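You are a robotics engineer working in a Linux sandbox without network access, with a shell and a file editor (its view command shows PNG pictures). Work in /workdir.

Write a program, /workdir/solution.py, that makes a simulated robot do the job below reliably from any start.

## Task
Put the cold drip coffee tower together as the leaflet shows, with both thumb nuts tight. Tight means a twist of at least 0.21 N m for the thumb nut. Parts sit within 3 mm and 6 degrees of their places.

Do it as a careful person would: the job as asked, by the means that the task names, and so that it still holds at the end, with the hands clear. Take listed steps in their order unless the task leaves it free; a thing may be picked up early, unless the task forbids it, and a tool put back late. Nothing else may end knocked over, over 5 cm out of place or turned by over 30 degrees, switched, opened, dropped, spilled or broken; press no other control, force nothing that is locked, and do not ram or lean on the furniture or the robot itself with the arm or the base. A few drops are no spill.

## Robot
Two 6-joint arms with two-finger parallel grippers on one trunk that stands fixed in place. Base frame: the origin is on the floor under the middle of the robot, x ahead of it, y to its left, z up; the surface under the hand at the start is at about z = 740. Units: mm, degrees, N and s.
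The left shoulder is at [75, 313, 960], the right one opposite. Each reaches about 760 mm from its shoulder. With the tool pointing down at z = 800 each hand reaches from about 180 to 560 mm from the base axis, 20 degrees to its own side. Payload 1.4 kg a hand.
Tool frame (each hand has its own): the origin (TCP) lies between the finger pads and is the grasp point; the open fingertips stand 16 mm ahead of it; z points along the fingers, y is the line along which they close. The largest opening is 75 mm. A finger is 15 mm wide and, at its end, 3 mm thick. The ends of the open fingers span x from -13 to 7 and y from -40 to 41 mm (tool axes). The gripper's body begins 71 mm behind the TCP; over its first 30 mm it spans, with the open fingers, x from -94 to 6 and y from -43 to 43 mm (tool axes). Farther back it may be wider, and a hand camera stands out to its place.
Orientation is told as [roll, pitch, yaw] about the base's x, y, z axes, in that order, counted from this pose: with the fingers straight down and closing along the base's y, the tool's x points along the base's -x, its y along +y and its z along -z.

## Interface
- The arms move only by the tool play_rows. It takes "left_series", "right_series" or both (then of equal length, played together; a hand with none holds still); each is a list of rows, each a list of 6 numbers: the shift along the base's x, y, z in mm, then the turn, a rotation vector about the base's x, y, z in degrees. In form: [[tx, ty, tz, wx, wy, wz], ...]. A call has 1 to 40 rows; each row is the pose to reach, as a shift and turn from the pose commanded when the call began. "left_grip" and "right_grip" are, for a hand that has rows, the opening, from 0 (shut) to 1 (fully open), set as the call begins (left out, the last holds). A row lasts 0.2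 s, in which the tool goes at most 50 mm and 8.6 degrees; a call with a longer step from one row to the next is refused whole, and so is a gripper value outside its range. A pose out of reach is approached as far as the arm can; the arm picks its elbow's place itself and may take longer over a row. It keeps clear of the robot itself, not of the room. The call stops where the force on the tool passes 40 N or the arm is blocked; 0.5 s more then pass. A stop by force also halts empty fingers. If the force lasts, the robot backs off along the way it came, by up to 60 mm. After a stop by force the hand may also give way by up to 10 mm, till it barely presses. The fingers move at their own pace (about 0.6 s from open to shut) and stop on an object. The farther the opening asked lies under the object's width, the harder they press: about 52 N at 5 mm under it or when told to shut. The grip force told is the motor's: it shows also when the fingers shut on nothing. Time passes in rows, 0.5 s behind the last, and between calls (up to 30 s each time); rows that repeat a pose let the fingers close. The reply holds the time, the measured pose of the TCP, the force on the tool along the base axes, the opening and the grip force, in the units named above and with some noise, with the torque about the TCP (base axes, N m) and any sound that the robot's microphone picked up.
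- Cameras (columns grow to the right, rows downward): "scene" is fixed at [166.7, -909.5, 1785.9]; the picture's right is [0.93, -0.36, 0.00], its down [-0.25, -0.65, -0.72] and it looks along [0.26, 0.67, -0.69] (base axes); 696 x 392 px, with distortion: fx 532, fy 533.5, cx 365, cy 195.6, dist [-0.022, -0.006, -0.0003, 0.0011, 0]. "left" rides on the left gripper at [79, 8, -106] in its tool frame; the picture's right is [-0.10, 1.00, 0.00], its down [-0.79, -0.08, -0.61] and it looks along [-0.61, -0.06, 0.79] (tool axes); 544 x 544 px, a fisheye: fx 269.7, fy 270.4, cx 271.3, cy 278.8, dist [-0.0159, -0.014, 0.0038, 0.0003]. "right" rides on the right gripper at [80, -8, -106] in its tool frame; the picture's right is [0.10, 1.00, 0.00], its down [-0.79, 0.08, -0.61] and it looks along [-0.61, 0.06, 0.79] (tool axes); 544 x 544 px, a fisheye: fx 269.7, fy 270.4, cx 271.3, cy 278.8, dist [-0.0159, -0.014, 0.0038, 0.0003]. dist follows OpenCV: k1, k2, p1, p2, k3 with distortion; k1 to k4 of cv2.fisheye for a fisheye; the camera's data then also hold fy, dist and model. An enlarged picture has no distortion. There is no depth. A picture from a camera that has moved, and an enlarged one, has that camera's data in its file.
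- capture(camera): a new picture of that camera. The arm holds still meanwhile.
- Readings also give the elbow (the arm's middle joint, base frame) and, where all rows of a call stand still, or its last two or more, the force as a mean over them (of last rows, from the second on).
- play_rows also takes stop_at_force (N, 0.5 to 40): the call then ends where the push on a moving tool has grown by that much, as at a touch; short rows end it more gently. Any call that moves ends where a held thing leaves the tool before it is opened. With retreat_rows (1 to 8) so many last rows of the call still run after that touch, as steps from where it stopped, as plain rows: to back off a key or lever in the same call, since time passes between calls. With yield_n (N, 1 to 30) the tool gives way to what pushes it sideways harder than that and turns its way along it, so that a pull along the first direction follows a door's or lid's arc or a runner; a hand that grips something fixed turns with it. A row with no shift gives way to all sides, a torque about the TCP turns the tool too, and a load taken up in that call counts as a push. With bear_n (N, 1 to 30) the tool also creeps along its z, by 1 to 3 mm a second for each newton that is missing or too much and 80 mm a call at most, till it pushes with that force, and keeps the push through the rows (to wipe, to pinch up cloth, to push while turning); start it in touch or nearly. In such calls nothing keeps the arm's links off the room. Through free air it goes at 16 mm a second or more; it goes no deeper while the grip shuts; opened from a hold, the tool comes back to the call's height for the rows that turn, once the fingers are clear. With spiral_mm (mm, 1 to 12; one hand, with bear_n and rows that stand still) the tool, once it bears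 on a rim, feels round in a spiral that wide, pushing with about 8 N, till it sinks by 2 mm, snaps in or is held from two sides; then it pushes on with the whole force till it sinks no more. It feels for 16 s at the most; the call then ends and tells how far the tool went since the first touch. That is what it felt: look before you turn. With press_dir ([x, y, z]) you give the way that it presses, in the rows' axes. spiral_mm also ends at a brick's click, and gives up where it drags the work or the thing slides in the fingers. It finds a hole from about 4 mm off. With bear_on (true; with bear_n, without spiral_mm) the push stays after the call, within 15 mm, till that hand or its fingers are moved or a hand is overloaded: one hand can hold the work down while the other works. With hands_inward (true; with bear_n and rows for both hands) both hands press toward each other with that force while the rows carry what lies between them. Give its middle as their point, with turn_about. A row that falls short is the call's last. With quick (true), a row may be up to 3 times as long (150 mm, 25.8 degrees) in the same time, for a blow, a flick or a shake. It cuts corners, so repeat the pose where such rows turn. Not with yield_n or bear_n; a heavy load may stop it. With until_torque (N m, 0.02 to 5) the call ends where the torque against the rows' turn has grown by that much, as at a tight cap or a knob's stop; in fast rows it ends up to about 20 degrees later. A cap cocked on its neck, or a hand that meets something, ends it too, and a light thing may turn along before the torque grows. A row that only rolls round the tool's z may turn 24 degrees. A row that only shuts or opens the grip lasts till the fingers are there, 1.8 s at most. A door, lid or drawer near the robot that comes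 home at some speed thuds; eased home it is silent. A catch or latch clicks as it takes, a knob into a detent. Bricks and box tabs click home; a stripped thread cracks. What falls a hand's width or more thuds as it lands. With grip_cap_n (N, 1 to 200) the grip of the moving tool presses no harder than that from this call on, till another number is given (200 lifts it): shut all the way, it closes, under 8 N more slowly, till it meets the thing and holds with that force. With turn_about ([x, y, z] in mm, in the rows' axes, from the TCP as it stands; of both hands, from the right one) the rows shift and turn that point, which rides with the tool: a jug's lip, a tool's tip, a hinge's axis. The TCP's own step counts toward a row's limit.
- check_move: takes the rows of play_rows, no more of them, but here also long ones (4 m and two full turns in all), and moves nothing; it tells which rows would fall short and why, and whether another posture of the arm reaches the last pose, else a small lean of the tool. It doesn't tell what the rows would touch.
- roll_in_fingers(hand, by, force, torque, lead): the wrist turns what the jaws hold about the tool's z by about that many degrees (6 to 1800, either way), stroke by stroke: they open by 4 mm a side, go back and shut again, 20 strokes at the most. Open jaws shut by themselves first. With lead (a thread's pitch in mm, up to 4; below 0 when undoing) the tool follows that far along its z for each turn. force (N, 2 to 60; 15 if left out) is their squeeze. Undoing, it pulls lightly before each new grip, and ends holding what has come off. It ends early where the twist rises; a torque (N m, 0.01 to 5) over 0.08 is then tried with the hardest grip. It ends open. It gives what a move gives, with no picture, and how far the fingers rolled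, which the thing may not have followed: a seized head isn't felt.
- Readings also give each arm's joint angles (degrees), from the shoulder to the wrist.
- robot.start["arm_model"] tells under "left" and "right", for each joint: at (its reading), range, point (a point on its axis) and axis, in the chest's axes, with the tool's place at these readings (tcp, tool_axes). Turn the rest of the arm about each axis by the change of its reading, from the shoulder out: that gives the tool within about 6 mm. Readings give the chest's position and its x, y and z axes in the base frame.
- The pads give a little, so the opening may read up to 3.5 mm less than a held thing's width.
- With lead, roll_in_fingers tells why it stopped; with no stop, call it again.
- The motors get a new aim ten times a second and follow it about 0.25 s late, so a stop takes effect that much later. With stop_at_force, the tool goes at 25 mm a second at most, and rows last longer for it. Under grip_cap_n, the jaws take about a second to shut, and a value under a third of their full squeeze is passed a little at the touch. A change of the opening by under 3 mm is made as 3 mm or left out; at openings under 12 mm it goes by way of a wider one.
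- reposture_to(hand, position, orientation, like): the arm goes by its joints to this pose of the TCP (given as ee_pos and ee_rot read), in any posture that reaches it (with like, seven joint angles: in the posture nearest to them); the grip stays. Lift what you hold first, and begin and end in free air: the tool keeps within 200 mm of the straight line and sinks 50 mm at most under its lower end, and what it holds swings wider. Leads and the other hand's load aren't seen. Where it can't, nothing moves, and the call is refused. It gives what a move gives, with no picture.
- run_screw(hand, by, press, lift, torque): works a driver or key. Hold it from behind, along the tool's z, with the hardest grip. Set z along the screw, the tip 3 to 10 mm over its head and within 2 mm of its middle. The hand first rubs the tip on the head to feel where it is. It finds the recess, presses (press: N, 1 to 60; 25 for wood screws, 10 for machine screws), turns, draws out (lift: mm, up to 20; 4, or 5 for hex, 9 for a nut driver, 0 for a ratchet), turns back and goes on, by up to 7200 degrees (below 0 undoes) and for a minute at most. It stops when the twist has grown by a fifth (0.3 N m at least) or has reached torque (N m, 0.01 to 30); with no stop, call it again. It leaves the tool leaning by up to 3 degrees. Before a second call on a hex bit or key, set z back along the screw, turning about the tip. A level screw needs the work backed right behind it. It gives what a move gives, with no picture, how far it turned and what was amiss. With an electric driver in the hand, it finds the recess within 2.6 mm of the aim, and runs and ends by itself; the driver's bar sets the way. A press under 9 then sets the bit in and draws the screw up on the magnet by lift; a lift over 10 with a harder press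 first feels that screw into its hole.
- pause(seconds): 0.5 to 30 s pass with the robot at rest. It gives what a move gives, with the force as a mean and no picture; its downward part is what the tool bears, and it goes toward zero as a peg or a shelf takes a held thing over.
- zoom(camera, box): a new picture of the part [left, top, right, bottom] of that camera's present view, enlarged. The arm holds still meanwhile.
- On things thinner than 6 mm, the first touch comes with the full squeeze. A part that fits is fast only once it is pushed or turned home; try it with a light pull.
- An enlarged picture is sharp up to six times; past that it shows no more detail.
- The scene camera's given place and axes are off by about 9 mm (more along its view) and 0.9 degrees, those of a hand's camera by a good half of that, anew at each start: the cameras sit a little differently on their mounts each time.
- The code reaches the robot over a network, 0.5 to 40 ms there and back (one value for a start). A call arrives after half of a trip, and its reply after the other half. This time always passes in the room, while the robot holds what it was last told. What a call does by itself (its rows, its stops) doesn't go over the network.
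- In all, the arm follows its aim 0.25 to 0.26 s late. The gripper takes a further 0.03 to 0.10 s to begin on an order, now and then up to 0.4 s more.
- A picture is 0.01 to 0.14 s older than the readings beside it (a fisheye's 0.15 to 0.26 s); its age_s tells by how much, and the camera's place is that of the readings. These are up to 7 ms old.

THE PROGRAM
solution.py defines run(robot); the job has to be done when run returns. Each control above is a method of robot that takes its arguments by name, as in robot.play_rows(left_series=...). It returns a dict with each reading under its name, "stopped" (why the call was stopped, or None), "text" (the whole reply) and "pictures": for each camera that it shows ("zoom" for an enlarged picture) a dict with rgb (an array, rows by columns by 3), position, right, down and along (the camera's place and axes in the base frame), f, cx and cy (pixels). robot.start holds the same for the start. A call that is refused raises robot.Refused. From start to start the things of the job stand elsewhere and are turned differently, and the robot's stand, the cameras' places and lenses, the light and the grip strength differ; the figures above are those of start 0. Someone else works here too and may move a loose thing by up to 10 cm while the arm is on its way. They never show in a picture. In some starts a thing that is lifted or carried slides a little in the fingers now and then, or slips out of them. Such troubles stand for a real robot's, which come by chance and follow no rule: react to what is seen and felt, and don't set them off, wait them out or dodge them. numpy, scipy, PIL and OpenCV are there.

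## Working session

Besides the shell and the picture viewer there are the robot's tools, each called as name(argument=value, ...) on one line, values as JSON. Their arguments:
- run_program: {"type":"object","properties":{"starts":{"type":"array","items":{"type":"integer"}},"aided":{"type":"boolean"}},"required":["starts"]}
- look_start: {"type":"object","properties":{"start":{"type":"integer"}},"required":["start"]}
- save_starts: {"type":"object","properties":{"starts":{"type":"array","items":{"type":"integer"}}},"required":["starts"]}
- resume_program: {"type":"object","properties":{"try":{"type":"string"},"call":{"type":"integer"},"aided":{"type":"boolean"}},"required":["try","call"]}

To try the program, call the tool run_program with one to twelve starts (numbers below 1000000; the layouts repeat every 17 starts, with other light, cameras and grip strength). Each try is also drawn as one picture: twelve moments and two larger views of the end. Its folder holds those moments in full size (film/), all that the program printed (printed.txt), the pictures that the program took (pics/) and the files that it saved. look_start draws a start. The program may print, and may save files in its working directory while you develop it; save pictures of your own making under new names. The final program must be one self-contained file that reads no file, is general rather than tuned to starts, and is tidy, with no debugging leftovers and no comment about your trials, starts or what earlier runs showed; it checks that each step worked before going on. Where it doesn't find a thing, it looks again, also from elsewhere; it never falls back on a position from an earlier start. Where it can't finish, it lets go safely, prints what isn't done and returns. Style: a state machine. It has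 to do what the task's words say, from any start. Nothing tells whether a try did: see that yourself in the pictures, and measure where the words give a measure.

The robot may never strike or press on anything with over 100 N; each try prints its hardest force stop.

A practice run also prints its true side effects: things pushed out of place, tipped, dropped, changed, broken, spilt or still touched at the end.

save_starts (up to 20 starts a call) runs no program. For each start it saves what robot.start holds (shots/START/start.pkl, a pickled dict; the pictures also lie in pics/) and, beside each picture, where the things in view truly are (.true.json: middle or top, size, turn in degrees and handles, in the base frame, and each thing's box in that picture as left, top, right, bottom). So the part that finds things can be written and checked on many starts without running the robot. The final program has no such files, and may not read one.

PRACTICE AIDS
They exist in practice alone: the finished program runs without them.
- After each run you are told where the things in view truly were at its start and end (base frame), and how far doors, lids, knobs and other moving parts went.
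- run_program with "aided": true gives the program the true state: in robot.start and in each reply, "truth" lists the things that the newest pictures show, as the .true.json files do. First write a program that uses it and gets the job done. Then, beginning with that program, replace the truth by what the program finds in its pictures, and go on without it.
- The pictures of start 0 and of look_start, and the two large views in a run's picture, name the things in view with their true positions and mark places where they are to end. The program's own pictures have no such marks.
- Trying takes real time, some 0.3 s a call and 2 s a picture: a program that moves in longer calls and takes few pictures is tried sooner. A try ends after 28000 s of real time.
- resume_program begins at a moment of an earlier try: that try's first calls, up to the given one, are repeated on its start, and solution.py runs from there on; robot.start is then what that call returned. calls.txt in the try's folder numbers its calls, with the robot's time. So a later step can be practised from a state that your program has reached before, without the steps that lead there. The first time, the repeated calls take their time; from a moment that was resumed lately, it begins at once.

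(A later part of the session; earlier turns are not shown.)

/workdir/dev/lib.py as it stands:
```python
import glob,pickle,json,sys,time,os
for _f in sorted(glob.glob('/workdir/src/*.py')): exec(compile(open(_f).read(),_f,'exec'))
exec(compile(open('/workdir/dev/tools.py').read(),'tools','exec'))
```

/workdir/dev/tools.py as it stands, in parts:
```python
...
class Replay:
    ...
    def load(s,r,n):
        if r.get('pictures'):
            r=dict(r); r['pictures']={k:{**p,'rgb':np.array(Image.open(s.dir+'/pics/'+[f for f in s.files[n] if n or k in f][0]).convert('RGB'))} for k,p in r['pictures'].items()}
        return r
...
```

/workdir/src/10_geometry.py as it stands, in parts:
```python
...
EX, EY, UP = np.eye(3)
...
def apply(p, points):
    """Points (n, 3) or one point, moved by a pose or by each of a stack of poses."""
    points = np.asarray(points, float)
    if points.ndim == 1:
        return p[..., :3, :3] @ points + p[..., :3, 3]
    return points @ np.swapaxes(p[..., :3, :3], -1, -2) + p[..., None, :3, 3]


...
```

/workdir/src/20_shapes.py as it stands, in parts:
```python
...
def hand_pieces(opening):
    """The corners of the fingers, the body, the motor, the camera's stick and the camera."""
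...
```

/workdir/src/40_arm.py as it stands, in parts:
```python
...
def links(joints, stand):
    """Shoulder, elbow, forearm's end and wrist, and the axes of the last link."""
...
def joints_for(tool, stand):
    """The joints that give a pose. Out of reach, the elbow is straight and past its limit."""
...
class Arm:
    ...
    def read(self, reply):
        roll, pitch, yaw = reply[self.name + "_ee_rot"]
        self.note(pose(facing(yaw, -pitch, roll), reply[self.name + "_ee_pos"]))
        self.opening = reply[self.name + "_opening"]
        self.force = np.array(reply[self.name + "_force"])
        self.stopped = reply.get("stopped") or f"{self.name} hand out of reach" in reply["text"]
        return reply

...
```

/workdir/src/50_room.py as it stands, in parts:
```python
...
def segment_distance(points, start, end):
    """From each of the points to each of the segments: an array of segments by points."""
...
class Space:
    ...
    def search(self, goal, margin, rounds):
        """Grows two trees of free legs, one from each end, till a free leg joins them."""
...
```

```bash
cd /workdir; cat > /tmp/p.py <<'E'
exec(open('dev/lib.py').read())
import pickle,re,collections
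out=pickle.load(open('runs/023_start0/probe.pkl','rb'))
stand=np.array([60,-300,960.])
rows=[]
for P,t in out:
    m=re.search(r'row (\d+): the arm would meet',t)
    if m:
        i=int(m.group(1))-1
        if i<5: continue
        J=joints_for(P[i-1:i+1],stand); pts,ax=links(J,stand)
        c=np.vstack(hand_pieces(75)); w=apply(P[i],c); 
        rows.append((pts[3][1],pts[2][1],apply(P[i],[-44,0,-195]),apply(P[i],[-95,0,-71]),pts[3][1]+ax[1][:,0]*70,J[1],P[i][:3,3],P[i][:3,3]-P[i-1][:3,3]))
rows.sort(key=lambda r:r[0][2])
for r in rows: print('wrist',r[0].round(),'fore',r[1].round(),'motor',r[2].round(),'carr',r[3].round(),'J',r[5].round(),'tcp',r[6].round(),r[7].round()[[0,2]])
E
python3 /tmp/p.py | sed 's/\. / /g; s/\.\]/]/g; s/  */ /g'
```

```text
wrist [226 -0 873] fore [191 -63 893] motor [198 5 875] carr [323 -19 915] J [ 61 47 133 -75 71 15] tcp [385 -31 815] [-8 0]
wrist [128 55 897] fore [114 -16 909] motor [101 45 900] carr [220 93 940] J [ 79 45 130 -76 57 8] tcp [278 117 839] [-5 0]
wrist [126 1 899] fore [110 -70 913] motor [ 98 -6 901] carr [222 24 941] J [ 78 40 143 -82 64 10] tcp [283 39 840] [-7 0]
wrist [131 62 910] fore [120 8 960] motor [102 65 913] carr [230 53 953] J [ 79 37 124 -29 82 41] tcp [292 47 852] [-5 0]
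wrist [154 -42 911] fore [138 -86 969] motor [127 -40 920] carr [260 -51 930] J [ 70 24 146 -29 67 49] tcp [298 -55 818] [-5 0]
wrist [ 202 -152 915] fore [ 154 -202 941] motor [ 197 -179 924] carr [225 -48 934] J [ 46 28 167 -84 -30 -11] tcp [234 -11 822] [-5 0]
wrist [209 -5 923] fore [194 -35 988] motor [186 -2 939] carr [316 -15 910] J [ 63 29 129 -5 50 56] tcp [320 -16 791] [-6 0]
wrist [205 99 925] fore [193 65 990] motor [182 97 941] carr [313 104 912] J [ 70 42 102 6 49 53] tcp [316 104 794] [-7 0]
wrist [169 44 927] fore [149 -18 962] motor [143 35 936] carr [269 81 946] J [ 73 34 129 -45 49 22] tcp [304 94 834] [-6 0]
wrist [200 -10 932] fore [175 -62 979] motor [181 -23 949] carr [290 49 919] J [ 64 26 137 -34 25 19] tcp [293 51 801] [-7 0]
wrist [ 169 -113 936] fore [ 134 -173 961] motor [ 146 -128 945] carr [259 -56 955] J [ 60 19 165 -74 26 9] tcp [291 -35 843] [-8 0]
wrist [166 32 939] fore [147 -26 982] motor [139 27 948] carr [271 50 958] J [ 72 29 131 -35 57 31] tcp [308 57 846] [-7 0]
wrist [176 128 952] fore [ 178 134 1026] motor [150 136 961] carr [278 97 972] J [75 49 79 57 72 96] tcp [314 86 859] [-6 0]
wrist [205 44 954] fore [ 186 -0 1011] motor [197 27 976] carr [247 135 914] J [ 67 29 120 -9 1 1] tcp [235 110 798] [-6 0]
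wrist [138 142 957] fore [127 81 997] motor [109 143 959] carr [237 138 999] J [ 80 41 103 -20 81 33] tcp [300 136 898] [-8 0]
wrist [137 -8 971] fore [ 122 -66 1014] motor [109 -4 973] carr [ 235 -22 1013] J [ 75 15 141 -30 82 36] tcp [297 -30 912] [-8 0]
wrist [144 1 978] fore [ 129 -53 1027] motor [116 6 980] carr [ 242 -16 1020] J [ 74 15 137 -21 82 41] tcp [303 -27 919] [-8 0]
wrist [219 113 979] fore [ 211 91 1049] motor [ 219 104 1006] carr [220 194 907] J [ 69 41 89 31 -7 -19] tcp [220 129 808] [-7 0]
wrist [152 -69 982] fore [ 124 -137 988] motor [136 -92 984] carr [ 206 14 1024] J [ 68 11 158 -75 12 1] tcp [241 66 924] [-6 0]
wrist [ 140 -139 984] fore [ 126 -168 1051] motor [ 122 -142 1006] carr [ 239 -124 944] J [ 64 -14 159 9 32 47] tcp [ 212 -128 828] [ 0 -8]
wrist [168 -1 986] fore [ 148 -57 1031] motor [141 -4 995] carr [ 274 10 1005] J [ 70 15 136 -24 59 33] tcp [312 13 893] [-6 0]
wrist [159 -65 987] fore [ 130 -133 994] motor [154 -93 990] carr [ 174 33 1030] J [ 67 11 157 -72 -14 -1] tcp [184 95 929] [-7 0]
wrist [222 -70 990] fore [ 197 -106 1050] motor [ 206 -78 1012] carr [313 -28 949] J [ 55 7 140 -3 19 24] tcp [289 -40 834] [-5 0]
wrist [ 223 -266 990] fore [ 179 -275 1049] motor [ 205 -261 1012] carr [ 319 -293 950] J [ 12 -21 163 1 17 22] tcp [ 293 -286 834] [-4 0]
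wrist [218 57 992] fore [ 205 27 1058] motor [ 200 53 1014] carr [316 77 951] J [ 66 28 108 18 32 47] tcp [289 71 836] [-6 0]
wrist [214 -26 995] fore [ 202 -47 1065] motor [ 211 -35 1022] carr [243 50 923] J [ 61 15 126 20 -3 -8] tcp [220 -11 824] [-6 0]
wrist [113 14 995] fore [ 103 -45 1038] motor [ 106 -8 1012] carr [144 117 982] J [ 80 13 136 -24 6 4] tcp [145 121 864] [ 0 -9]
wrist [ 171 -43 1000] fore [ 147 -99 1043] motor [ 157 -63 1016] carr [232 45 987] J [ 67 5 144 -24 9 7] tcp [234 48 868] [ 0 -8]
wrist [ 134 -115 1002] fore [ 107 -183 1008] motor [ 130 -143 1004] carr [ 149 -17 1044] J [ 68 -6 168 -67 -13 -1] tcp [158 45 943] [ 0 -8]
wrist [ 70 -86 1002] fore [ 66 -158 1017] motor [ 43 -97 1005] carr [ 161 -47 1045] J [ 87 -5 164 -57 64 10] tcp [218 -22 944] [ 0 -5]
wrist [ 25 17 1004] fore [ 33 -55 1019] motor [ -0 2 1006] carr [ 110 67 1046] J [ 96 15 140 -52 66 11] tcp [164 98 945] [ 0 -6]
wrist [ 174 -315 1004] fore [ 155 -313 1075] motor [ 166 -332 1026] carr [ 220 -226 964] J [ -8 -37 163 38 -37 -66] tcp [ 208 -250 848] [-6 0]
wrist [ 41 -62 1004] fore [ 47 -136 1014] motor [ 21 -82 1007] carr [ 114 6 1047] J [ 94 1 159 -62 51 6] tcp [159 48 946] [ 0 -6]
wrist [ 47 -51 1005] fore [ 49 -102 1058] motor [ 21 -60 1014] carr [ 146 -12 1024] J [ 93 -3 147 -9 65 43] tcp [182 2 912] [ 0 -8]
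wrist [ 93 61 1005] fore [ 90 30 1073] motor [ 66 59 1014] carr [ 199 67 1025] J [ 85 22 114 20 70 64] tcp [237 69 912] [ 0 -8]
wrist [ 210 -155 1006] fore [ 196 -168 1077] motor [ 210 -165 1033] carr [215 -75 933] J [ 44 -8 147 26 -13 -41] tcp [ 211 -140 834] [-7 0]
wrist [ 98 81 1007] fore [ 94 40 1069] motor [ 71 77 1016] carr [ 203 93 1026] J [ 84 24 112 11 68 55] tcp [241 97 914] [ 0 -8]
wrist [ 122 -113 1007] fore [ 101 -174 1043] motor [ 96 -121 1016] carr [ 223 -81 1026] J [ 72 -16 162 -27 50 23] tcp [259 -69 914] [ 0 -8]
wrist [ 77 -43 1009] fore [ 73 -110 1040] motor [ 56 -60 1018] carr [ 159 24 1028] J [ 86 -0 151 -35 44 18] tcp [189 48 915] [ 0 -7]
wrist [ 52 119 1009] fore [ 53 87 1076] motor [ 25 114 1018] carr [ 157 137 1028] J [91 32 97 26 70 63] tcp [195 144 916] [ 0 -6]
wrist [ 162 -145 1011] fore [ 123 -204 1034] motor [ 149 -169 1019] carr [ 213 -51 1030] J [ 57 -19 167 -40 -5 -1] tcp [231 -18 917] [-8 0]
wrist [ 192 -39 1011] fore [ 171 -80 1069] motor [ 189 -57 1033] carr [208 60 971] J [ 63 6 136 0 -11 -14] tcp [204 33 856] [-7 0]
wrist [ 187 49 1020] fore [ 179 26 1090] motor [ 182 41 1047] carr [233 116 948] J [ 70 23 108 30 5 14] tcp [196 62 849] [-7 0]
wrist [ 162 -268 1049] fore [ 121 -281 1110] motor [ 150 -282 1071] carr [ 228 -193 1009] J [ 17 -52 159 38 -20 -25] tcp [ 210 -213 894] [-6 0]
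wrist [ 117 -346 1082] fore [ 82 -318 1141] motor [ 95 -363 1091] carr [ 202 -283 1102] J [-39 -63 153 53 -67 -50] tcp [ 233 -261 989] [-7 0]
wrist [ 5 47 1086] fore [ 2 67 1157] motor [ -22 45 1094] carr [ 111 54 1105] J [ 99 23 91 82 71 107] tcp [150 56 992] [-8 0]
wrist [ 146 -183 1102] fore [ 118 -221 1159] motor [ 133 -196 1124] carr [ 219 -114 1062] J [ 54 -41 145 37 6 8] tcp [ 199 -133 946] [-6 0]
wrist [ 134 -293 1102] fore [ 77 -298 1149] motor [ 126 -319 1111] carr [ 166 -191 1121] J [ 6 -66 151 45 -61 -36] tcp [ 178 -155 1009] [ 0 -6]
wrist [ 132 -158 1104] fore [ 121 -180 1174] motor [ 126 -166 1131] carr [ 178 -91 1032] J [ 63 -31 138 54 3 7] tcp [ 141 -145 933] [ 0 -9]
wrist [ 188 -225 1109] fore [ 166 -238 1179] motor [ 180 -231 1136] carr [ 252 -177 1037] J [ 30 -34 138 57 -2 -6] tcp [ 200 -216 938] [-7 0]
wrist [ 148 -217 1110] fore [ 118 -246 1171] motor [ 130 -219 1132] carr [ 248 -202 1070] J [ 43 -46 144 48 22 28] tcp [ 221 -206 954] [ 0 -4]
wrist [ 181 -321 1115] fore [ 135 -313 1173] motor [ 162 -323 1137] carr [ 281 -310 1075] J [-10 -47 143 45 -10 -12] tcp [ 254 -313 960] [ 0 -4]
wrist [ 72 -205 1123] fore [ 66 -252 1179] motor [ 52 -217 1139] carr [ 166 -153 1110] J [ 83 -55 143 51 41 38] tcp [ 169 -152 991] [ 0 -3]
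wrist [ 168 -238 1125] fore [ 147 -250 1194] motor [ 161 -244 1152] carr [ 230 -186 1053] J [ 30 -40 136 64 -3 -9] tcp [ 180 -228 954] [-7 0]
wrist [ 150 -251 1128] fore [ 98 -280 1171] motor [ 133 -266 1144] carr [ 231 -180 1115] J [ 29 -57 145 37 -11 -8] tcp [ 233 -177 996] [-7 0]
wrist [ 94 -234 1129] fore [ 63 -295 1157] motor [ 70 -246 1138] carr [ 190 -188 1148] J [ 63 -69 149 32 35 13] tcp [ 225 -172 1036] [ 0 -5]
wrist [ 99 -250 1134] fore [ 56 -305 1158] motor [ 91 -276 1142] carr [ 131 -148 1153] J [ 52 -72 148 32 -19 -7] tcp [ 143 -112 1040] [ 0 -5]
wrist [ 161 -263 1136] fore [ 116 -279 1193] motor [ 144 -270 1158] carr [ 252 -221 1096] J [ 20 -50 139 51 -3 -3] tcp [ 228 -232 980] [ 0 -7]
wrist [ 132 -260 1137] fore [ 92 -282 1196] motor [ 120 -274 1159] carr [ 195 -181 1097] J [ 29 -56 139 59 -14 -17] tcp [ 178 -203 982] [ 0 -8]
wrist [ 124 -267 1143] fore [ 84 -288 1202] motor [ 106 -268 1165] carr [ 225 -263 1103] J [ 27 -58 138 63 15 19] tcp [ 198 -264 987] [ 0 -6]
wrist [ 88 -283 1160] fore [ 38 -314 1204] motor [ 74 -301 1177] carr [ 156 -199 1147] J [ 31 -70 136 60 -16 -12] tcp [ 158 -196 1029] [ 0 -4]
```

```bash
cd /workdir; cat > /tmp/p.py <<'E'
exec(open('dev/lib.py').read())
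import pickle,re,collections
out=pickle.load(open('runs/023_start0/probe.pkl','rb'))
stand=np.array([60,-300,960.])
C=np.vstack(hand_pieces(75))
def feats(P):
    J=joints_for(P,stand); pts,ax=links(J,stand); w=apply(P,C)
    def fs(p): return np.hypot(np.maximum(p[...,0]-152,0),np.maximum(np.maximum(p[...,2]-892,825-p[...,2]),0))
    a=fs(w).min(1)
    b=np.min([fs(pts[2]),fs(pts[3]),fs(pts[3]+70*ax[...,0])],0)-42
    own=np.array([segment_distance(w[i],stand[None]-68*UP,stand[None]+0*UP).min() for i in range(len(P))])
    up=np.array([segment_distance(w[i],pts[0][i][None],pts[1][i][None]).min() for i in range(len(P))])
    return np.c_[a,b,own,up,w[...,0].min(1)]
ref=[];ok=[]
for P,t in out:
    m=re.search(r'row (\d+): the arm would meet',t); F=feats(P)
    if m:
        i=int(m.group(1))-1
        if i<5: continue
        ref.append(F[i]); ok+=list(F[4:i])
    elif 'every' in t: ok+=list(F[4:])
ref=np.array(ref); ok=np.array(ok)
print(ref[np.argsort(ref[:,:2].min(1))].round().astype(int).tolist())
print(np.percentile(ok,[0,1,3,10],axis=0).round())
E
python3 /tmp/p.py
```

```text
[[0, -42, 334, 264, 93], [0, -42, 235, 212, 112], [0, -42, 264, 216, 85], [0, -42, 316, 243, 84], [14, -41, 304, 254, 123], [14, -37, 171, 150, 123], [14, -36, 413, 281, 101], [14, -35, 315, 255, 124], [0, -22, 210, 181, 106], [9, -20, 267, 235, 99], [0, -16, 215, 186, 114], [13, -13, 275, 238, 148], [25, -13, 291, 246, 158], [25, -10, 383, 277, 155], [8, -9, 160, 141, 160], [15, -9, 279, 242, 105], [0, -6, 296, 268, 152], [7, -4, 277, 237, 126], [34, -3, 302, 243, 186], [0, -2, 161, 142, 88], [0, 0, 177, 154, 26], [0, 51, 77, 73, 119], [0, 16, 89, 108, 137], [0, 4, 270, 240, 70], [0, 1, 279, 235, -21], [0, 35, 207, 200, 137], [0, 22, 217, 192, 2], [0, 20, 132, 124, 54], [0, 12, 160, 141, 77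], [0, 42, 325, 264, 51], [0, 9, 230, 211, 126], [0, 11, 217, 192, 31], [0, 63, 251, 223, 103], [0, 35, 349, 273, 56], [0, 10, 147, 127, 118], [0, 26, 202, 202, 138], [0, 45, 380, 274, 10], [0, 54, 125, 116, 150], [0, 38, 331, 265, 132], [0, 1, 197, 171, -6], [1, 43, 193, 180, 153], [8, 36, 324, 263, 160], [16, 75, 37, 32, 92], [20, 23, 389, 244, 132], [24, 146, 58, 41, 47], [35, 106, 52, 35, 71], [37, 151, 53, 36, 80], [38, 152, 297, 210, -37], [44, 167, 56, 29, 63], [45, 123, 63, 45, 72], [55, 114, 53, 34, 93], [74, 160, 39, 27, 64], [77, 136, 59, 42, 63], [77, 144, 62, 45, 19], [82, 130, 62, 45, 49], [82, 137, 50, 36, 96], [82, 137, 59, 43, 100], [86, 133, 59, 44, 58], [93, 167, 43, 28, 40], [97, 157, 55, 42, 77], [115, 170, 47, 38, 42]]
[[  0. -42.  36.  31. -29.]
 [  0. -27.  61.  46.  -6.]
 [  0.  -6.  75.  59.   2.]
 [  6.  26. 106.  88.  47.]]
```

```bash
cd /workdir; cat src/60_eyes.py src/75_base.py; cat src/30_camera.py
```

```text
# ----------------------------------------------------------------------------------------------
# Looking: keeps the room's things and the arms' errors up to date.
# ----------------------------------------------------------------------------------------------

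def centred(thing):
    """A held thing's pose in the hand; the flat pads bring a round one's axis into their middle."""
    if not thing.shape.round:
        return thing.in_hand
    axis, grip = thing.in_hand[:3, 2], UP * inverse(thing.in_hand)[2, 3]
    step = np.r_[-apply(thing.in_hand, grip) * EY, turn_vector(turn_onto(axis, axis * [1, 0, 1]))]
    return nudged(thing.in_hand, step, grip)


class Eyes:
    def __init__(self, room):
        self.room, self.calibration = room, Calibration(room.arms)
        self.base, self.frame = None, BASE
        self.pushed = 500.0  # how far the base may have been moved since it was last seen

    def others(self, thing):
        """Shapes and poses of all that may stand in front of the thing."""
        held = [(arm.held, arm.tool @ arm.held.in_hand) for arm in self.room.arms if arm.held]
        standing = [(other, other.pose) for other in self.room.standing()
                    if not (thing is self.base and other.fitted and other.shape in (SLEEVE, SHELF))]
        return [(other.shape, place) for other, place in standing + held if other is not thing]

    def sight_fingers(self, view):
        shape = finger_shape(view.opening)
        for side in (1, -1):
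            view.enlarge(apply(view.tool, shape.skin[shape.skin[:, 1] * side > 0]), 16)
        steps = grid(spaced(-9, 9, 1), spaced(-9, 9, 1), spaced(-8, 8, 2)) @ view.camera[:3, :3].T
        places, support = view.match(shape, view.tool, np.hstack([steps, 0 * steps]), 0.7)
        fit = view.fit(shape, places[support.argmax()], (2.5, 1.5, 1, 0.7), view.tool,
                       within(8, 0.3))
        log('fingers', view.arm.name, fit.quality, difference(fit.pose, view.tool))
        if fit.quality > 0.6:
            self.calibration.add(view, shape, fit)
        return fit.quality > 0.6

    def search_base(self, view):
        """The base's fit in a view, with nothing known of its place."""
        finder, fits = Finder(view, table_white(view), self.room.floor, []), []
        leans = grid([0], [0], [0], spaced(-6, 6, 0.6), spaced(-6, 6, 0.6), [0])
        for seeds in finder.patches(BASE, None):
            for guess in finder.guesses(BASE, seeds, resting_ways(BASE, False)):
                fit = view.fit(BASE, guess, (16, 10, 6), guess, within([40, 40, 15], [2.5, 2.5, 10]))
                places, support = view.match(BASE, fit.pose, leans, 1.0, UP * PLATE)
                fits.append(view.fit(BASE, places[support.argmax()], (6, 4, 3, 2)))
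        best = max(fits, key=lambda fit: finder.merit(BASE, fit), default=None)
        log('search base', view.arm.name, best and finder.merit(BASE, best))
        if best is None or finder.merit(BASE, best) < GOOD_FIT:
            return None
        self.enlarge_base(view, best.pose)
        return view.fit(BASE, best.pose, (3, 2, 1.2, 1))

    @staticmethod
    def enlarge_base(view, place):
        view.enlarge(apply(place, BASE.skin[BASE.skin[:, 2] < PLATE + 8]))
        for x in (-ROD_X, ROD_X):
            view.enlarge(apply(place, [[x, 0, ROD_TOP + 6], [x, 0, ROD_TOP - 70]]), 14)

    def learn_from_base(self, view, fit):
        calibration = self.calibration
        if self.base is None:
            self.base = Thing(BASE, fit.pose)
            self.room.things.append(self.base)
        fit = fit._replace(pose=nearest_turn(BASE, fit.pose, self.base.pose))
        if self.pushed:
            calibration.new_station(fit.pose, self.pushed)
        self.pushed = 0.0
        calibration.add(view, BASE, fit)
        self.room.move_tower(self.base, calibration.base())
        log('base', view.arm.name, fit.quality, fit.in_sight, calibration.stations[-1],
            difference(view.camera @ calibration.sightings[-1][5], self.base.pose, UP * ROD_TOP))

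    def view_of_tower(self, arm):
        """A view whose place is worked out from the tower that it shows."""
        view, base = View(arm), self.base
        fit = self.refit_near(view, base, 5, 0.5)
        log('tower', arm.name, fit.quality, fit.in_sight, difference(fit.pose, base.pose, UP * 200))
        seen = view.to_camera @ fit.pose
        self.learn_from_base(view, fit)
        view.locate(base.pose @ inverse(view.camera @ seen))
        return view

    def refit(self, view, thing, expected, known, steps=None, about=None):
        """Fits a thing near where it is expected, starting also from the best of these steps."""
        shape = self.frame if thing is self.base else thing.shape
        view.in_front, starts = self.others(thing), [expected]

        def merit(fit):
            off = difference(nearest_turn(shape, fit.pose, expected), expected, shape.middle)
            return fit.quality - 0.03 * np.log1p(off @ known @ off)

        if steps is not None:
            places, support = view.match(shape, expected, steps, 1.0, about)
            starts += distinct(shape, places[np.argsort(-support)[:80]], 3.5, 5)
            fits = [view.fit(shape, start, (4, 2.5, 1.5), expected, known) for start in starts]
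            starts = distinct(shape, [fit.pose for fit in sorted(fits, key=merit)[::-1]], 1, 3)
        if thing is self.base:
            self.enlarge_base(view, starts[0])
        else:
            view.enlarge(apply(starts[0], shape.skin), 8)
        return max((view.fit(shape, start, (2.5, 1.5, 1, 0.7), expected, known)
                    for start in starts + [expected] * (steps is not None)), key=merit)

    def refit_near(self, view, thing, doubt, lean):
        """Fits a thing that is within about doubt mm and lean degrees of its last known pose."""
        shape, steps = thing.shape, None
        if doubt > 2:
            steps = grid(*[spaced(-doubt, doubt, 1.6)] * 2, spaced(-doubt, doubt, 5), [0], [0],
                         [0] if shape.round else np.linspace(-1, 1, 5) * doubt * 40 / shape.radius)
            steps[:, :3] = steps[:, :3] @ turn_onto(UP, unit(thing.middle - view.eye)).T
        return self.refit(view, thing, thing.pose, within(doubt, [lean, lean, max(lean, doubt / 2)]), steps)

    def measure(self, views, thing, doubt, lean):
        return fused(thing.shape, views, [self.refit_near(view, thing, doubt, lean) for view in views])

    def measure_held(self, views, slide, swing):
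        """Fits what the first view's hand holds, which may have slid and swung so far in it."""
        tool, thing, fits = views[0].tool, views[0].arm.held, []
        shape, axes, expected = thing.shape, tool[:3, :3], tool @ centred(thing)
        for view in views:
            aside = 0.4 if view is views[0] and shape.round else 2.0
            steps = grid(spaced(-slide, slide, 1.7), [0] if aside < 1 else [-1.7, 0, 1.7],
                         spaced(-slide, slide, 1.7), [0], spaced(-swing, swing, 90 / shape.radius), [0])
            known = within([slide / 2 + 1, aside, slide / 2 + 1], [aside, swing / 2 + 1, aside], axes)
            fits.append(self.refit(view, thing, expected, known, steps @ np.kron(np.eye(2), axes.T),
                                   inverse(thing.in_hand)[:3, 3]))
        fit = fused(shape, views, fits)
        log('held', [f.quality for f in fits], [f.in_sight for f in fits], difference(fit.pose, expected)[:5],
            *[difference(f.pose, fit.pose)[:3] for f in fits], views[0].opening)
        thing.in_hand = inverse(tool) @ nearest_turn(shape, fit.pose, expected)
        return fit
# ----------------------------------------------------------------------------------------------
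# Sliding the base to where both arms can work on the top of the tower.
# ----------------------------------------------------------------------------------------------

WORK_PLACE = np.array([320.0, 0.0, 90.0])
WORK_LEEWAY = np.array([18.0, 22.0, 9.0])
TRAIL = 132.0
PULL_HEIGHT, PULL_OPENING = 85.0, 36.0


def off_work_place(stations):
    """How far the base is from the work place; up to 1 is near enough."""
    off = stations - WORK_PLACE
    off[..., 2] = wrapped(off[..., 2], 180)
    return norm(off / WORK_LEEWAY)


def dragged(stations, rod, ends, count=12):
    """Where the base passes while one of its rods is pulled straight to the given places.

    A point near the other rod trails behind. Also tells how much of the way is a push.
    """
    way = hinge(stations[..., 2], 2)[..., :2, 0] * rod
    start = stations[..., :2] + ROD_X * way
    step, passed, pushed = (ends - start) / count, [], 0.0
    for i in range(1, count + 1):
        pushed = pushed + np.maximum(-dot(step, way), 0)
        way = unit(way * TRAIL + step)
        passed.append(np.concatenate([start + i * step - ROD_X * way,
                                      heading(way * rod)[..., None]], -1))
    return np.stack(passed, -2), pushed


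class BaseMover:
    def __init__(self, room, hands):
        self.room, self.hands = room, hands

    def pulls(self, base):
        """Pulls, as a rod and the stations passed, in the order of how well a second one ends."""
        room = self.room
        free = room.free_table([base]).reshape(len(MAP_X), len(MAP_Y))
        rim = np.array([p for p in grid(spaced(-100, 100, 25), spaced(-55, 55, 28), [0])
                        if abs(p[0]) == 100 or abs(p[1]) == 55])

        def cost(passed, pushed):
            cells = (apply(Calibration.on_table(passed[..., 1::2, :]), rim)[..., :2]
                     - [MAP_X[0], MAP_Y[0]]) / MAP_STEP
            i, j = np.moveaxis(np.clip(cells, 0, np.array(free.shape) - 1).astype(int), -1, 0)
            return np.maximum(14 - free[i, j].min(-1), 0).sum(-1) / 25 + pushed / 60

        here = np.r_[base.pose[:2, 3], heading(base.pose[:3, 0])]
        firsts = grid(spaced(260, 420, 16), spaced(-150, 150, 17))
        seconds = np.vstack([grid([-16, 0, 16], [-30, -10, 10, 30]) + WORK_PLACE[:2] + [0, y]
                             for y in (-ROD_X, ROD_X)])
        found = []
        for rod in (1, -1):
            passed, pushed = dragged(here, rod, firsts)
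            then, pushed_then = dragged(passed[:, None, -1], -rod, seconds)
            rest = (cost(then, pushed_then) + off_work_place(then[..., -1, :])).min(1) + 0.7
            total = cost(passed, pushed) + np.minimum(rest, off_work_place(passed[:, -1]))
            found += [(value, rod, np.vstack([here, way])) for value, way in zip(total, passed)]
        return [pull[1:] for pull in sorted(found, key=lambda pull: pull[0])]

    def hand_way(self, arm, base, rod, stations):
        """The cost and the poses of a hand that leads the rod through these stations."""
        places, here = Calibration.on_table(stations), base.pose
        points = apply(places, [ROD_X * rod, 0, PULL_HEIGHT])
        course = heading(points - arm.stand)
        best = np.inf, None
        for first, last in grid(*[[0, -20, 20, -40, 40]] * 2):
            tools = pose(facing(course + np.linspace(first, last, len(course)), 70), points)
            tools = drawn_back(tools, 3)
            joints = arm.solve(np.vstack([drawn_back(tools[[0, -1]], 26), tools[::2]]))
            cost = strain(joints).max()
            for row, place in zip(joints, np.vstack([places[[0, -1]], places[::2]])):
                if cost < best[0]:
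                    base.pose = place
                    gap = Space(self.room, arm, PULL_OPENING, alone=True).gaps(row[None])[0]
                    cost = max(cost, strain(joints).max() + 12 / min(gap, 10) if gap > 4 else np.inf)
            if cost < best[0]:
                best = cost, tools
        base.pose = here
        return best

    def pull(self, base):
        """Makes one pull toward the work place."""
        for rod, stations in self.pulls(base)[:40]:
            (cost, tools), arm = min(((self.hand_way(arm, base, rod, stations), arm)
                                      for arm in self.room.arms), key=lambda pair: pair[0][0])
            if tools is not None:
                break
        else:
            raise Setback("no way to slide the base")
        log('pull', arm.name, rod, cost, stations[0], stations[-1])
        hands, planned = self.hands, base.pose
        hands.park(arm.twin)
        hands.go(arm, drawn_back(tools[0], 30), PULL_OPENING)
        fit = hands.eyes.refit_near(View(arm), base, 6, 0.6)
        error = difference(fit.pose, planned, [ROD_X * rod, 0, PULL_HEIGHT])
        log('near', fit.quality, fit.in_sight, error)
        take = shift(*error[:2], 0) @ tools[0]
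        arm.settle(drawn_back(take, 26), 3)
        arm.slide(take, 0.3)
        arm.aim = arm.reading
        arm.grip(0, grip_cap_n=25)
        log('gripped', arm.opening, difference(arm.tool, take))
        arm.follow(arm.solve(tools[1:]), 0.25)
        log('pulled', difference(arm.tool, tools[-1]), arm.force)
        arm.slide(nudged(arm.tool, difference(tools[-1], arm.tool) * [1, 1, 0, 0, 0, 0]), 0.2)
        log('pulled', difference(arm.tool, tools[-1]), arm.force, arm.opening)
        arm.slide(arm.tool, 0.3, lag=pushing(0))
        arm.grip(PULL_OPENING, grip_cap_n=200)
        base.pose = shift(*difference(arm.tool, tools[-1])[:2], 0) @ Calibration.on_table(stations[-1])
        hands.eyes.pushed = 500.0
        log('expected', base.pose[:2, 3], heading(base.pose[:3, 0]))
        arm.slide(drawn_back(arm.tool, 26), 0.4)
        arm.slide(raised(arm.tool, 160), 0.7)
        hands.park(arm)
# ----------------------------------------------------------------------------------------------
# Cameras, and fitting shapes to the edges in their pictures.
# ----------------------------------------------------------------------------------------------

Fit = namedtuple("Fit", "pose quality in_sight firmness")


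def sample(image, pixels):
    """The image's values at an array of pixels."""
    flat = pixels.reshape(len(pixels), -1, 2).astype(np.float32)
    values = cv2.remap(image, flat, None, cv2.INTER_LINEAR, borderMode=cv2.BORDER_REPLICATE)
    return values.reshape(pixels.shape[:-1] + (-1,))


class Picture:
    """One picture and its lens. Points are given in the camera's axes."""

    def __init__(self, data):
        self.rgb = np.asarray(data["rgb"])
        self.size = np.array(self.rgb.shape[1::-1])
        self.focal = np.array([data["f"], data.get("fy", data["f"])])
        self.centre = np.array([data["cx"], data["cy"]]) - 0.5
        self.fisheye, self.distortion = data.get("model") == "fisheye", data.get("dist")
        u, _, v = np.linalg.svd(np.stack([data["right"], data["down"], data["along"]], 1))
        self.told = pose(u @ v, data["position"])
        self.cache = {}

    def project(self, points):
        k = self.distortion
        if self.fisheye:
            off = np.hypot(points[..., 0], points[..., 1]) + 1e-9
            angle = np.arctan2(off, points[..., 2])
            bent = angle * np.polyval([*k[::-1], 1], np.minimum(angle ** 2, 1.7))
            flat = points[..., :2] * (bent / off)[..., None]
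        else:
            flat = points[..., :2] / np.maximum(points[..., 2:], 1e-3)
            if k is not None:
                square = np.minimum(dot(flat, flat), 2)[..., None]
                flat = flat * (1 + square * (k[0] + square * k[1]))
        return flat * self.focal + self.centre

    def shows(self, pixels, margin=2):
        inside = np.all((pixels >= margin) & (pixels <= self.size - 1 - margin), -1)
        if self.fisheye:
            inside &= norm(pixels - self.centre) < 1.04 * self.focal[0] - margin
        return inside

    def blurred(self, blur):
        if blur not in self.cache:
            self.cache[blur] = cv2.GaussianBlur(self.rgb.astype(np.float32), (0, 0), blur)
        return self.cache[blur]

    def slopes(self, blur):
        """The way across the edge at each pixel, as a vector of twice its angle."""
        if ("slopes", blur) not in self.cache:
            level = np.log(self.blurred(blur) + 25)
            x, y = (cv2.Sobel(level, cv2.CV_32F, *order) / 8 for order in ((1, 0), (0, 1)))
            doubled = np.stack([(x * x - y * y).sum(2), (2 * x * y).sum(2)], -1)
            strength = (np.sqrt(norm(doubled)) * blur)[..., None]
            self.cache["slopes", blur] = unit(doubled * 1e4) * strength / (strength + 0.06)
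        return self.cache["slopes", blur]

    def edges_near(self, points, along, outward, reach):
        """For each point, its three strongest edges within reach: how far out, and how strong."""
        pixels = self.project(points)
        tangent = unit(self.project(points + along * 0.1) - pixels)
        normal = tangent[:, ::-1] * [-1, 1]
        scale = dot(self.project(points + outward * 0.1) - pixels, normal) * 10
        span = max(reach * np.median(np.abs(scale)), 2.5)
        step = max(1.0, span / 14)
        offsets = np.arange(-int(span / step) - 3, int(span / step) + 4) * step
        line = pixels[:, None] + normal[:, None] * offsets[:, None]
        image = self.blurred(0.7 if step < 1.5 else 1.5 if step < 3 else 3.0)
        profile = sum(sample(image, line + tangent[:, None] * aside * step)
                      for aside in (-1.5, 0, 1.5)) / 3
        change = norm(profile[:, 2:] - profile[:, :-2])
        before, here, after = change[:, :-2], change[:, 1:-1], change[:, 2:]
        peak = (here >= before) & (here > after) & self.shows(line[:, 2:-2])
        strength = peak * here / (profile[:, 2:-2].mean(2) + 30)
        finer = (0.5 * (before - after) / np.minimum(before - 2 * here + after, -1e-6))
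        places = (offsets[2:-2] + step * finer.clip(-0.5, 0.5)) / scale[:, None]
        best = np.argsort(-strength, 1)[:, :3]
        return (np.take_along_axis(places, best, 1), np.take_along_axis(strength, best, 1),
                1 / np.abs(scale))


class View:
    """What a hand's camera shows from one place: the whole picture and enlarged parts of it."""

    def __init__(self, arm):
        self.arm = arm
        self.whole = Picture(arm.robot.capture(camera=arm.name)["pictures"][arm.name])
        self.pictures = [self.whole]
        arm.note(self.whole.told @ inverse(arm.mount))
        self.joints, self.slack, self.opening = arm.joints, arm.slack, arm.opening
        self.in_front, self.other_hand = [], (arm.twin.tool, arm.twin.opening)
        self.random = np.random.default_rng(0)
        self.locate()

    def locate(self, correction=np.eye(4)):
        """Works out where the hand and the camera were, by what is known of the arm now."""
        self.tool = correction @ self.arm.true_pose(self.joints, self.slack)
        self.camera = self.tool @ self.arm.true_mount()
        self.eye, self.to_camera = self.camera[:3, 3], inverse(self.camera)

    def pixels(self, points):
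        return self.whole.project(apply(self.to_camera, points))

    def enlarge(self, points, margin=4):
        """Takes an enlarged picture of the points, as far as they are in the field of view."""
        pixels = self.pixels(points)
        pixels = pixels[self.whole.shows(pixels)]
        if len(pixels):
            self.enlarge_box(*(pixels.min(0) - margin), *(pixels.max(0) + margin + 1))

    def enlarge_box(self, *box):
        box = np.clip(box, 0, np.tile(self.whole.size, 2)).astype(int).tolist()
        try:
            reply = self.arm.robot.zoom(camera=self.arm.name, box=box)
        except self.arm.robot.Refused:
            return
        enlarged = self.pictures[:-1] + [Picture(reply["pictures"]["zoom"])]
        self.pictures = sorted(enlarged, key=lambda picture: -picture.focal[0]) + [self.whole]

    def open_to(self, points, things=None, grown=1.0):
        """Which points are in the picture and hidden neither by the hand nor by other things."""
        free = self.whole.shows(self.pixels(points))
        for hand in ((self.tool, self.opening), self.other_hand):
            free[free] = ~hand_hides(points[free], self.eye, *hand)
        for shape, place in self.in_front if things is None else things:
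            sight, to_thing = unit(points - self.eye), apply(place, shape.middle) - self.eye
            near = np.flatnonzero(free & (norm(np.cross(sight, to_thing)) < shape.radius + 4))
            if len(near):
                own = inverse(place)
                free[near] = ~shape.hides(apply(own, points[near]), apply(own, self.eye), grown)
        return free

    def outline(self, shape, place):
        """The shape's edges in sight, in the base frame, and the share of them that this is."""
        points, along, outward, weight = shape.outline(apply(inverse(place), self.eye))
        points, back = apply(place, points), place[:3, :3].T
        keep = np.ones(len(points), bool) if shape.name == "fingers" else self.open_to(points)
        return (Outline(points[keep], along[keep] @ back, outward[keep] @ back, weight[keep]),
                weight[keep].sum() / max(weight.sum(), 1e-6))

    def match(self, shape, place, steps, blur, about=None):
        """The poses that the steps lead to, and how well the whole picture's edges suit each."""
        places = nudged(place, steps, shape.middle if about is None else about)
        (points, along, _, weight), _ = self.outline(shape, place)
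        if len(points) < 8:
            return places, np.zeros(len(places))
        some = np.linspace(0, len(points) - 1, min(len(points), 110)).astype(int)
        motion = self.to_camera @ places @ inverse(place)
        pixels = self.whole.project(apply(motion, points[some]))
        x, y = unit(self.whole.project(apply(motion, (points + along * 0.1)[some])) - pixels).T
        doubled = np.stack([y * y - x * x, -2 * x * y]).T
        support = dot(sample(self.whole.slopes(blur), pixels), doubled) * self.whole.shows(pixels)
        return places, support @ weight[some] / weight[some].sum()

    def measure(self, outline, reach):
        """edges_near for each point of an outline, from the sharpest picture that shows it."""
        points = apply(self.to_camera, outline.points)
        along, outward = (v @ self.camera[:3, :3] for v in (outline.along, outline.outward))
        places, strength = np.zeros((2, len(points), 3))
        pixel, left = np.ones(len(points)), np.ones(len(points), bool)
        for picture in self.pictures:
            i = np.flatnonzero(left & picture.shows(picture.project(points), 4))
            if len(i):
                left[i] = False
                places[i], strength[i], pixel[i] = picture.edges_near(points[i], along[i],
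                                                                      outward[i], reach)
        return places, strength, pixel

    def fit(self, shape, place, reaches, expected=None, known=None):
        """Draws the shape onto the edges nearby, searching less far each round.

        expected and known, a matrix from within(), tell where it is thought to be beforehand.
        """
        known = within(30, 30) if known is None else known
        for reach in reaches:
            outline, in_sight = self.outline(shape, place)
            if len(outline.points) < 12:
                return Fit(place, 0.0, in_sight, 0 * known)
            places, strength, pixel = self.measure(outline, reach)
            lever = outline.points - apply(place, shape.middle)
            effect = np.hstack([outline.outward, np.radians(np.cross(lever, outline.outward))])
            noise = np.hypot(0.35 * pixel, 0.12)[:, None]
            trust = strength / (strength + 0.12) * np.sqrt(
                strength / np.maximum(strength.max(1, keepdims=True), 1e-6))
            wanted = difference(place if expected is None else expected, place, shape.middle)
            step = np.zeros(6)
            for share in (0.6, 0.45, 0.3, 0.22, 0.15, 0.15):
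                width = np.maximum(np.maximum(reach, 2.5 * pixel[:, None]) * share, 1.3 * noise)
                miss = places - (effect @ step)[:, None]
                pull = trust / (1 + (miss / width) ** 2 / 2) ** 2
                chosen = np.arange(len(miss)), pull.argmax(1)
                weight = pull[chosen] * outline.weight / noise[:, 0] ** 2
                firmness = (effect.T * weight) @ effect
                step += np.linalg.solve(firmness + known + 0.01 * np.eye(6),
                                        effect.T @ (weight * miss[chosen]) + known @ (wanted - step))
            place = nudged(place, step, shape.middle)
        found = (strength / (strength + 0.06) * np.exp(-(miss / noise) ** 2 / 8)).max(1)
        return Fit(place, found @ outline.weight / outline.weight.sum(), in_sight, firmness)


def within(shifts, turns, axes=np.eye(3)):
    """The firmness of a pose that is known to so many mm and degrees along these axes."""
    spread = np.r_[np.broadcast_to(shifts, 3), np.broadcast_to(turns, 3)]
    axes = np.kron(np.eye(2), axes)
    return axes / spread ** 2 @ axes.T


def scatter(fit, floor):
    """The covariance of a fit, which is no firmer than floor."""
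    return 4 * np.linalg.inv(fit.firmness + 1e-3 * np.eye(6)) + np.linalg.inv(floor)


def fused(shape, views, fits):
    """One pose from the fits in several views; each is trusted most across its line of sight."""
    best = max(fits, key=lambda fit: fit.quality)
    firmness, pull = 1e-6 * np.eye(6), np.zeros(6)
    for view, fit in zip(views, fits):
        sight, lean = apply(fit.pose, shape.middle) - view.eye, 2.0 if shape.round else 0.5
        floor = within([0.15, 0.15, 0.015 * norm(sight)], [lean, lean, 0.2], turn_onto(UP, unit(sight)))
        weight = np.linalg.inv(scatter(fit, floor)) * (fit.quality / max(best.quality, 0.01)) ** 6
        firmness += weight
        pull += weight @ difference(nearest_turn(shape, fit.pose, best.pose), best.pose, shape.middle)
    return best._replace(pose=nudged(best.pose, np.linalg.solve(firmness, pull), shape.middle))
```

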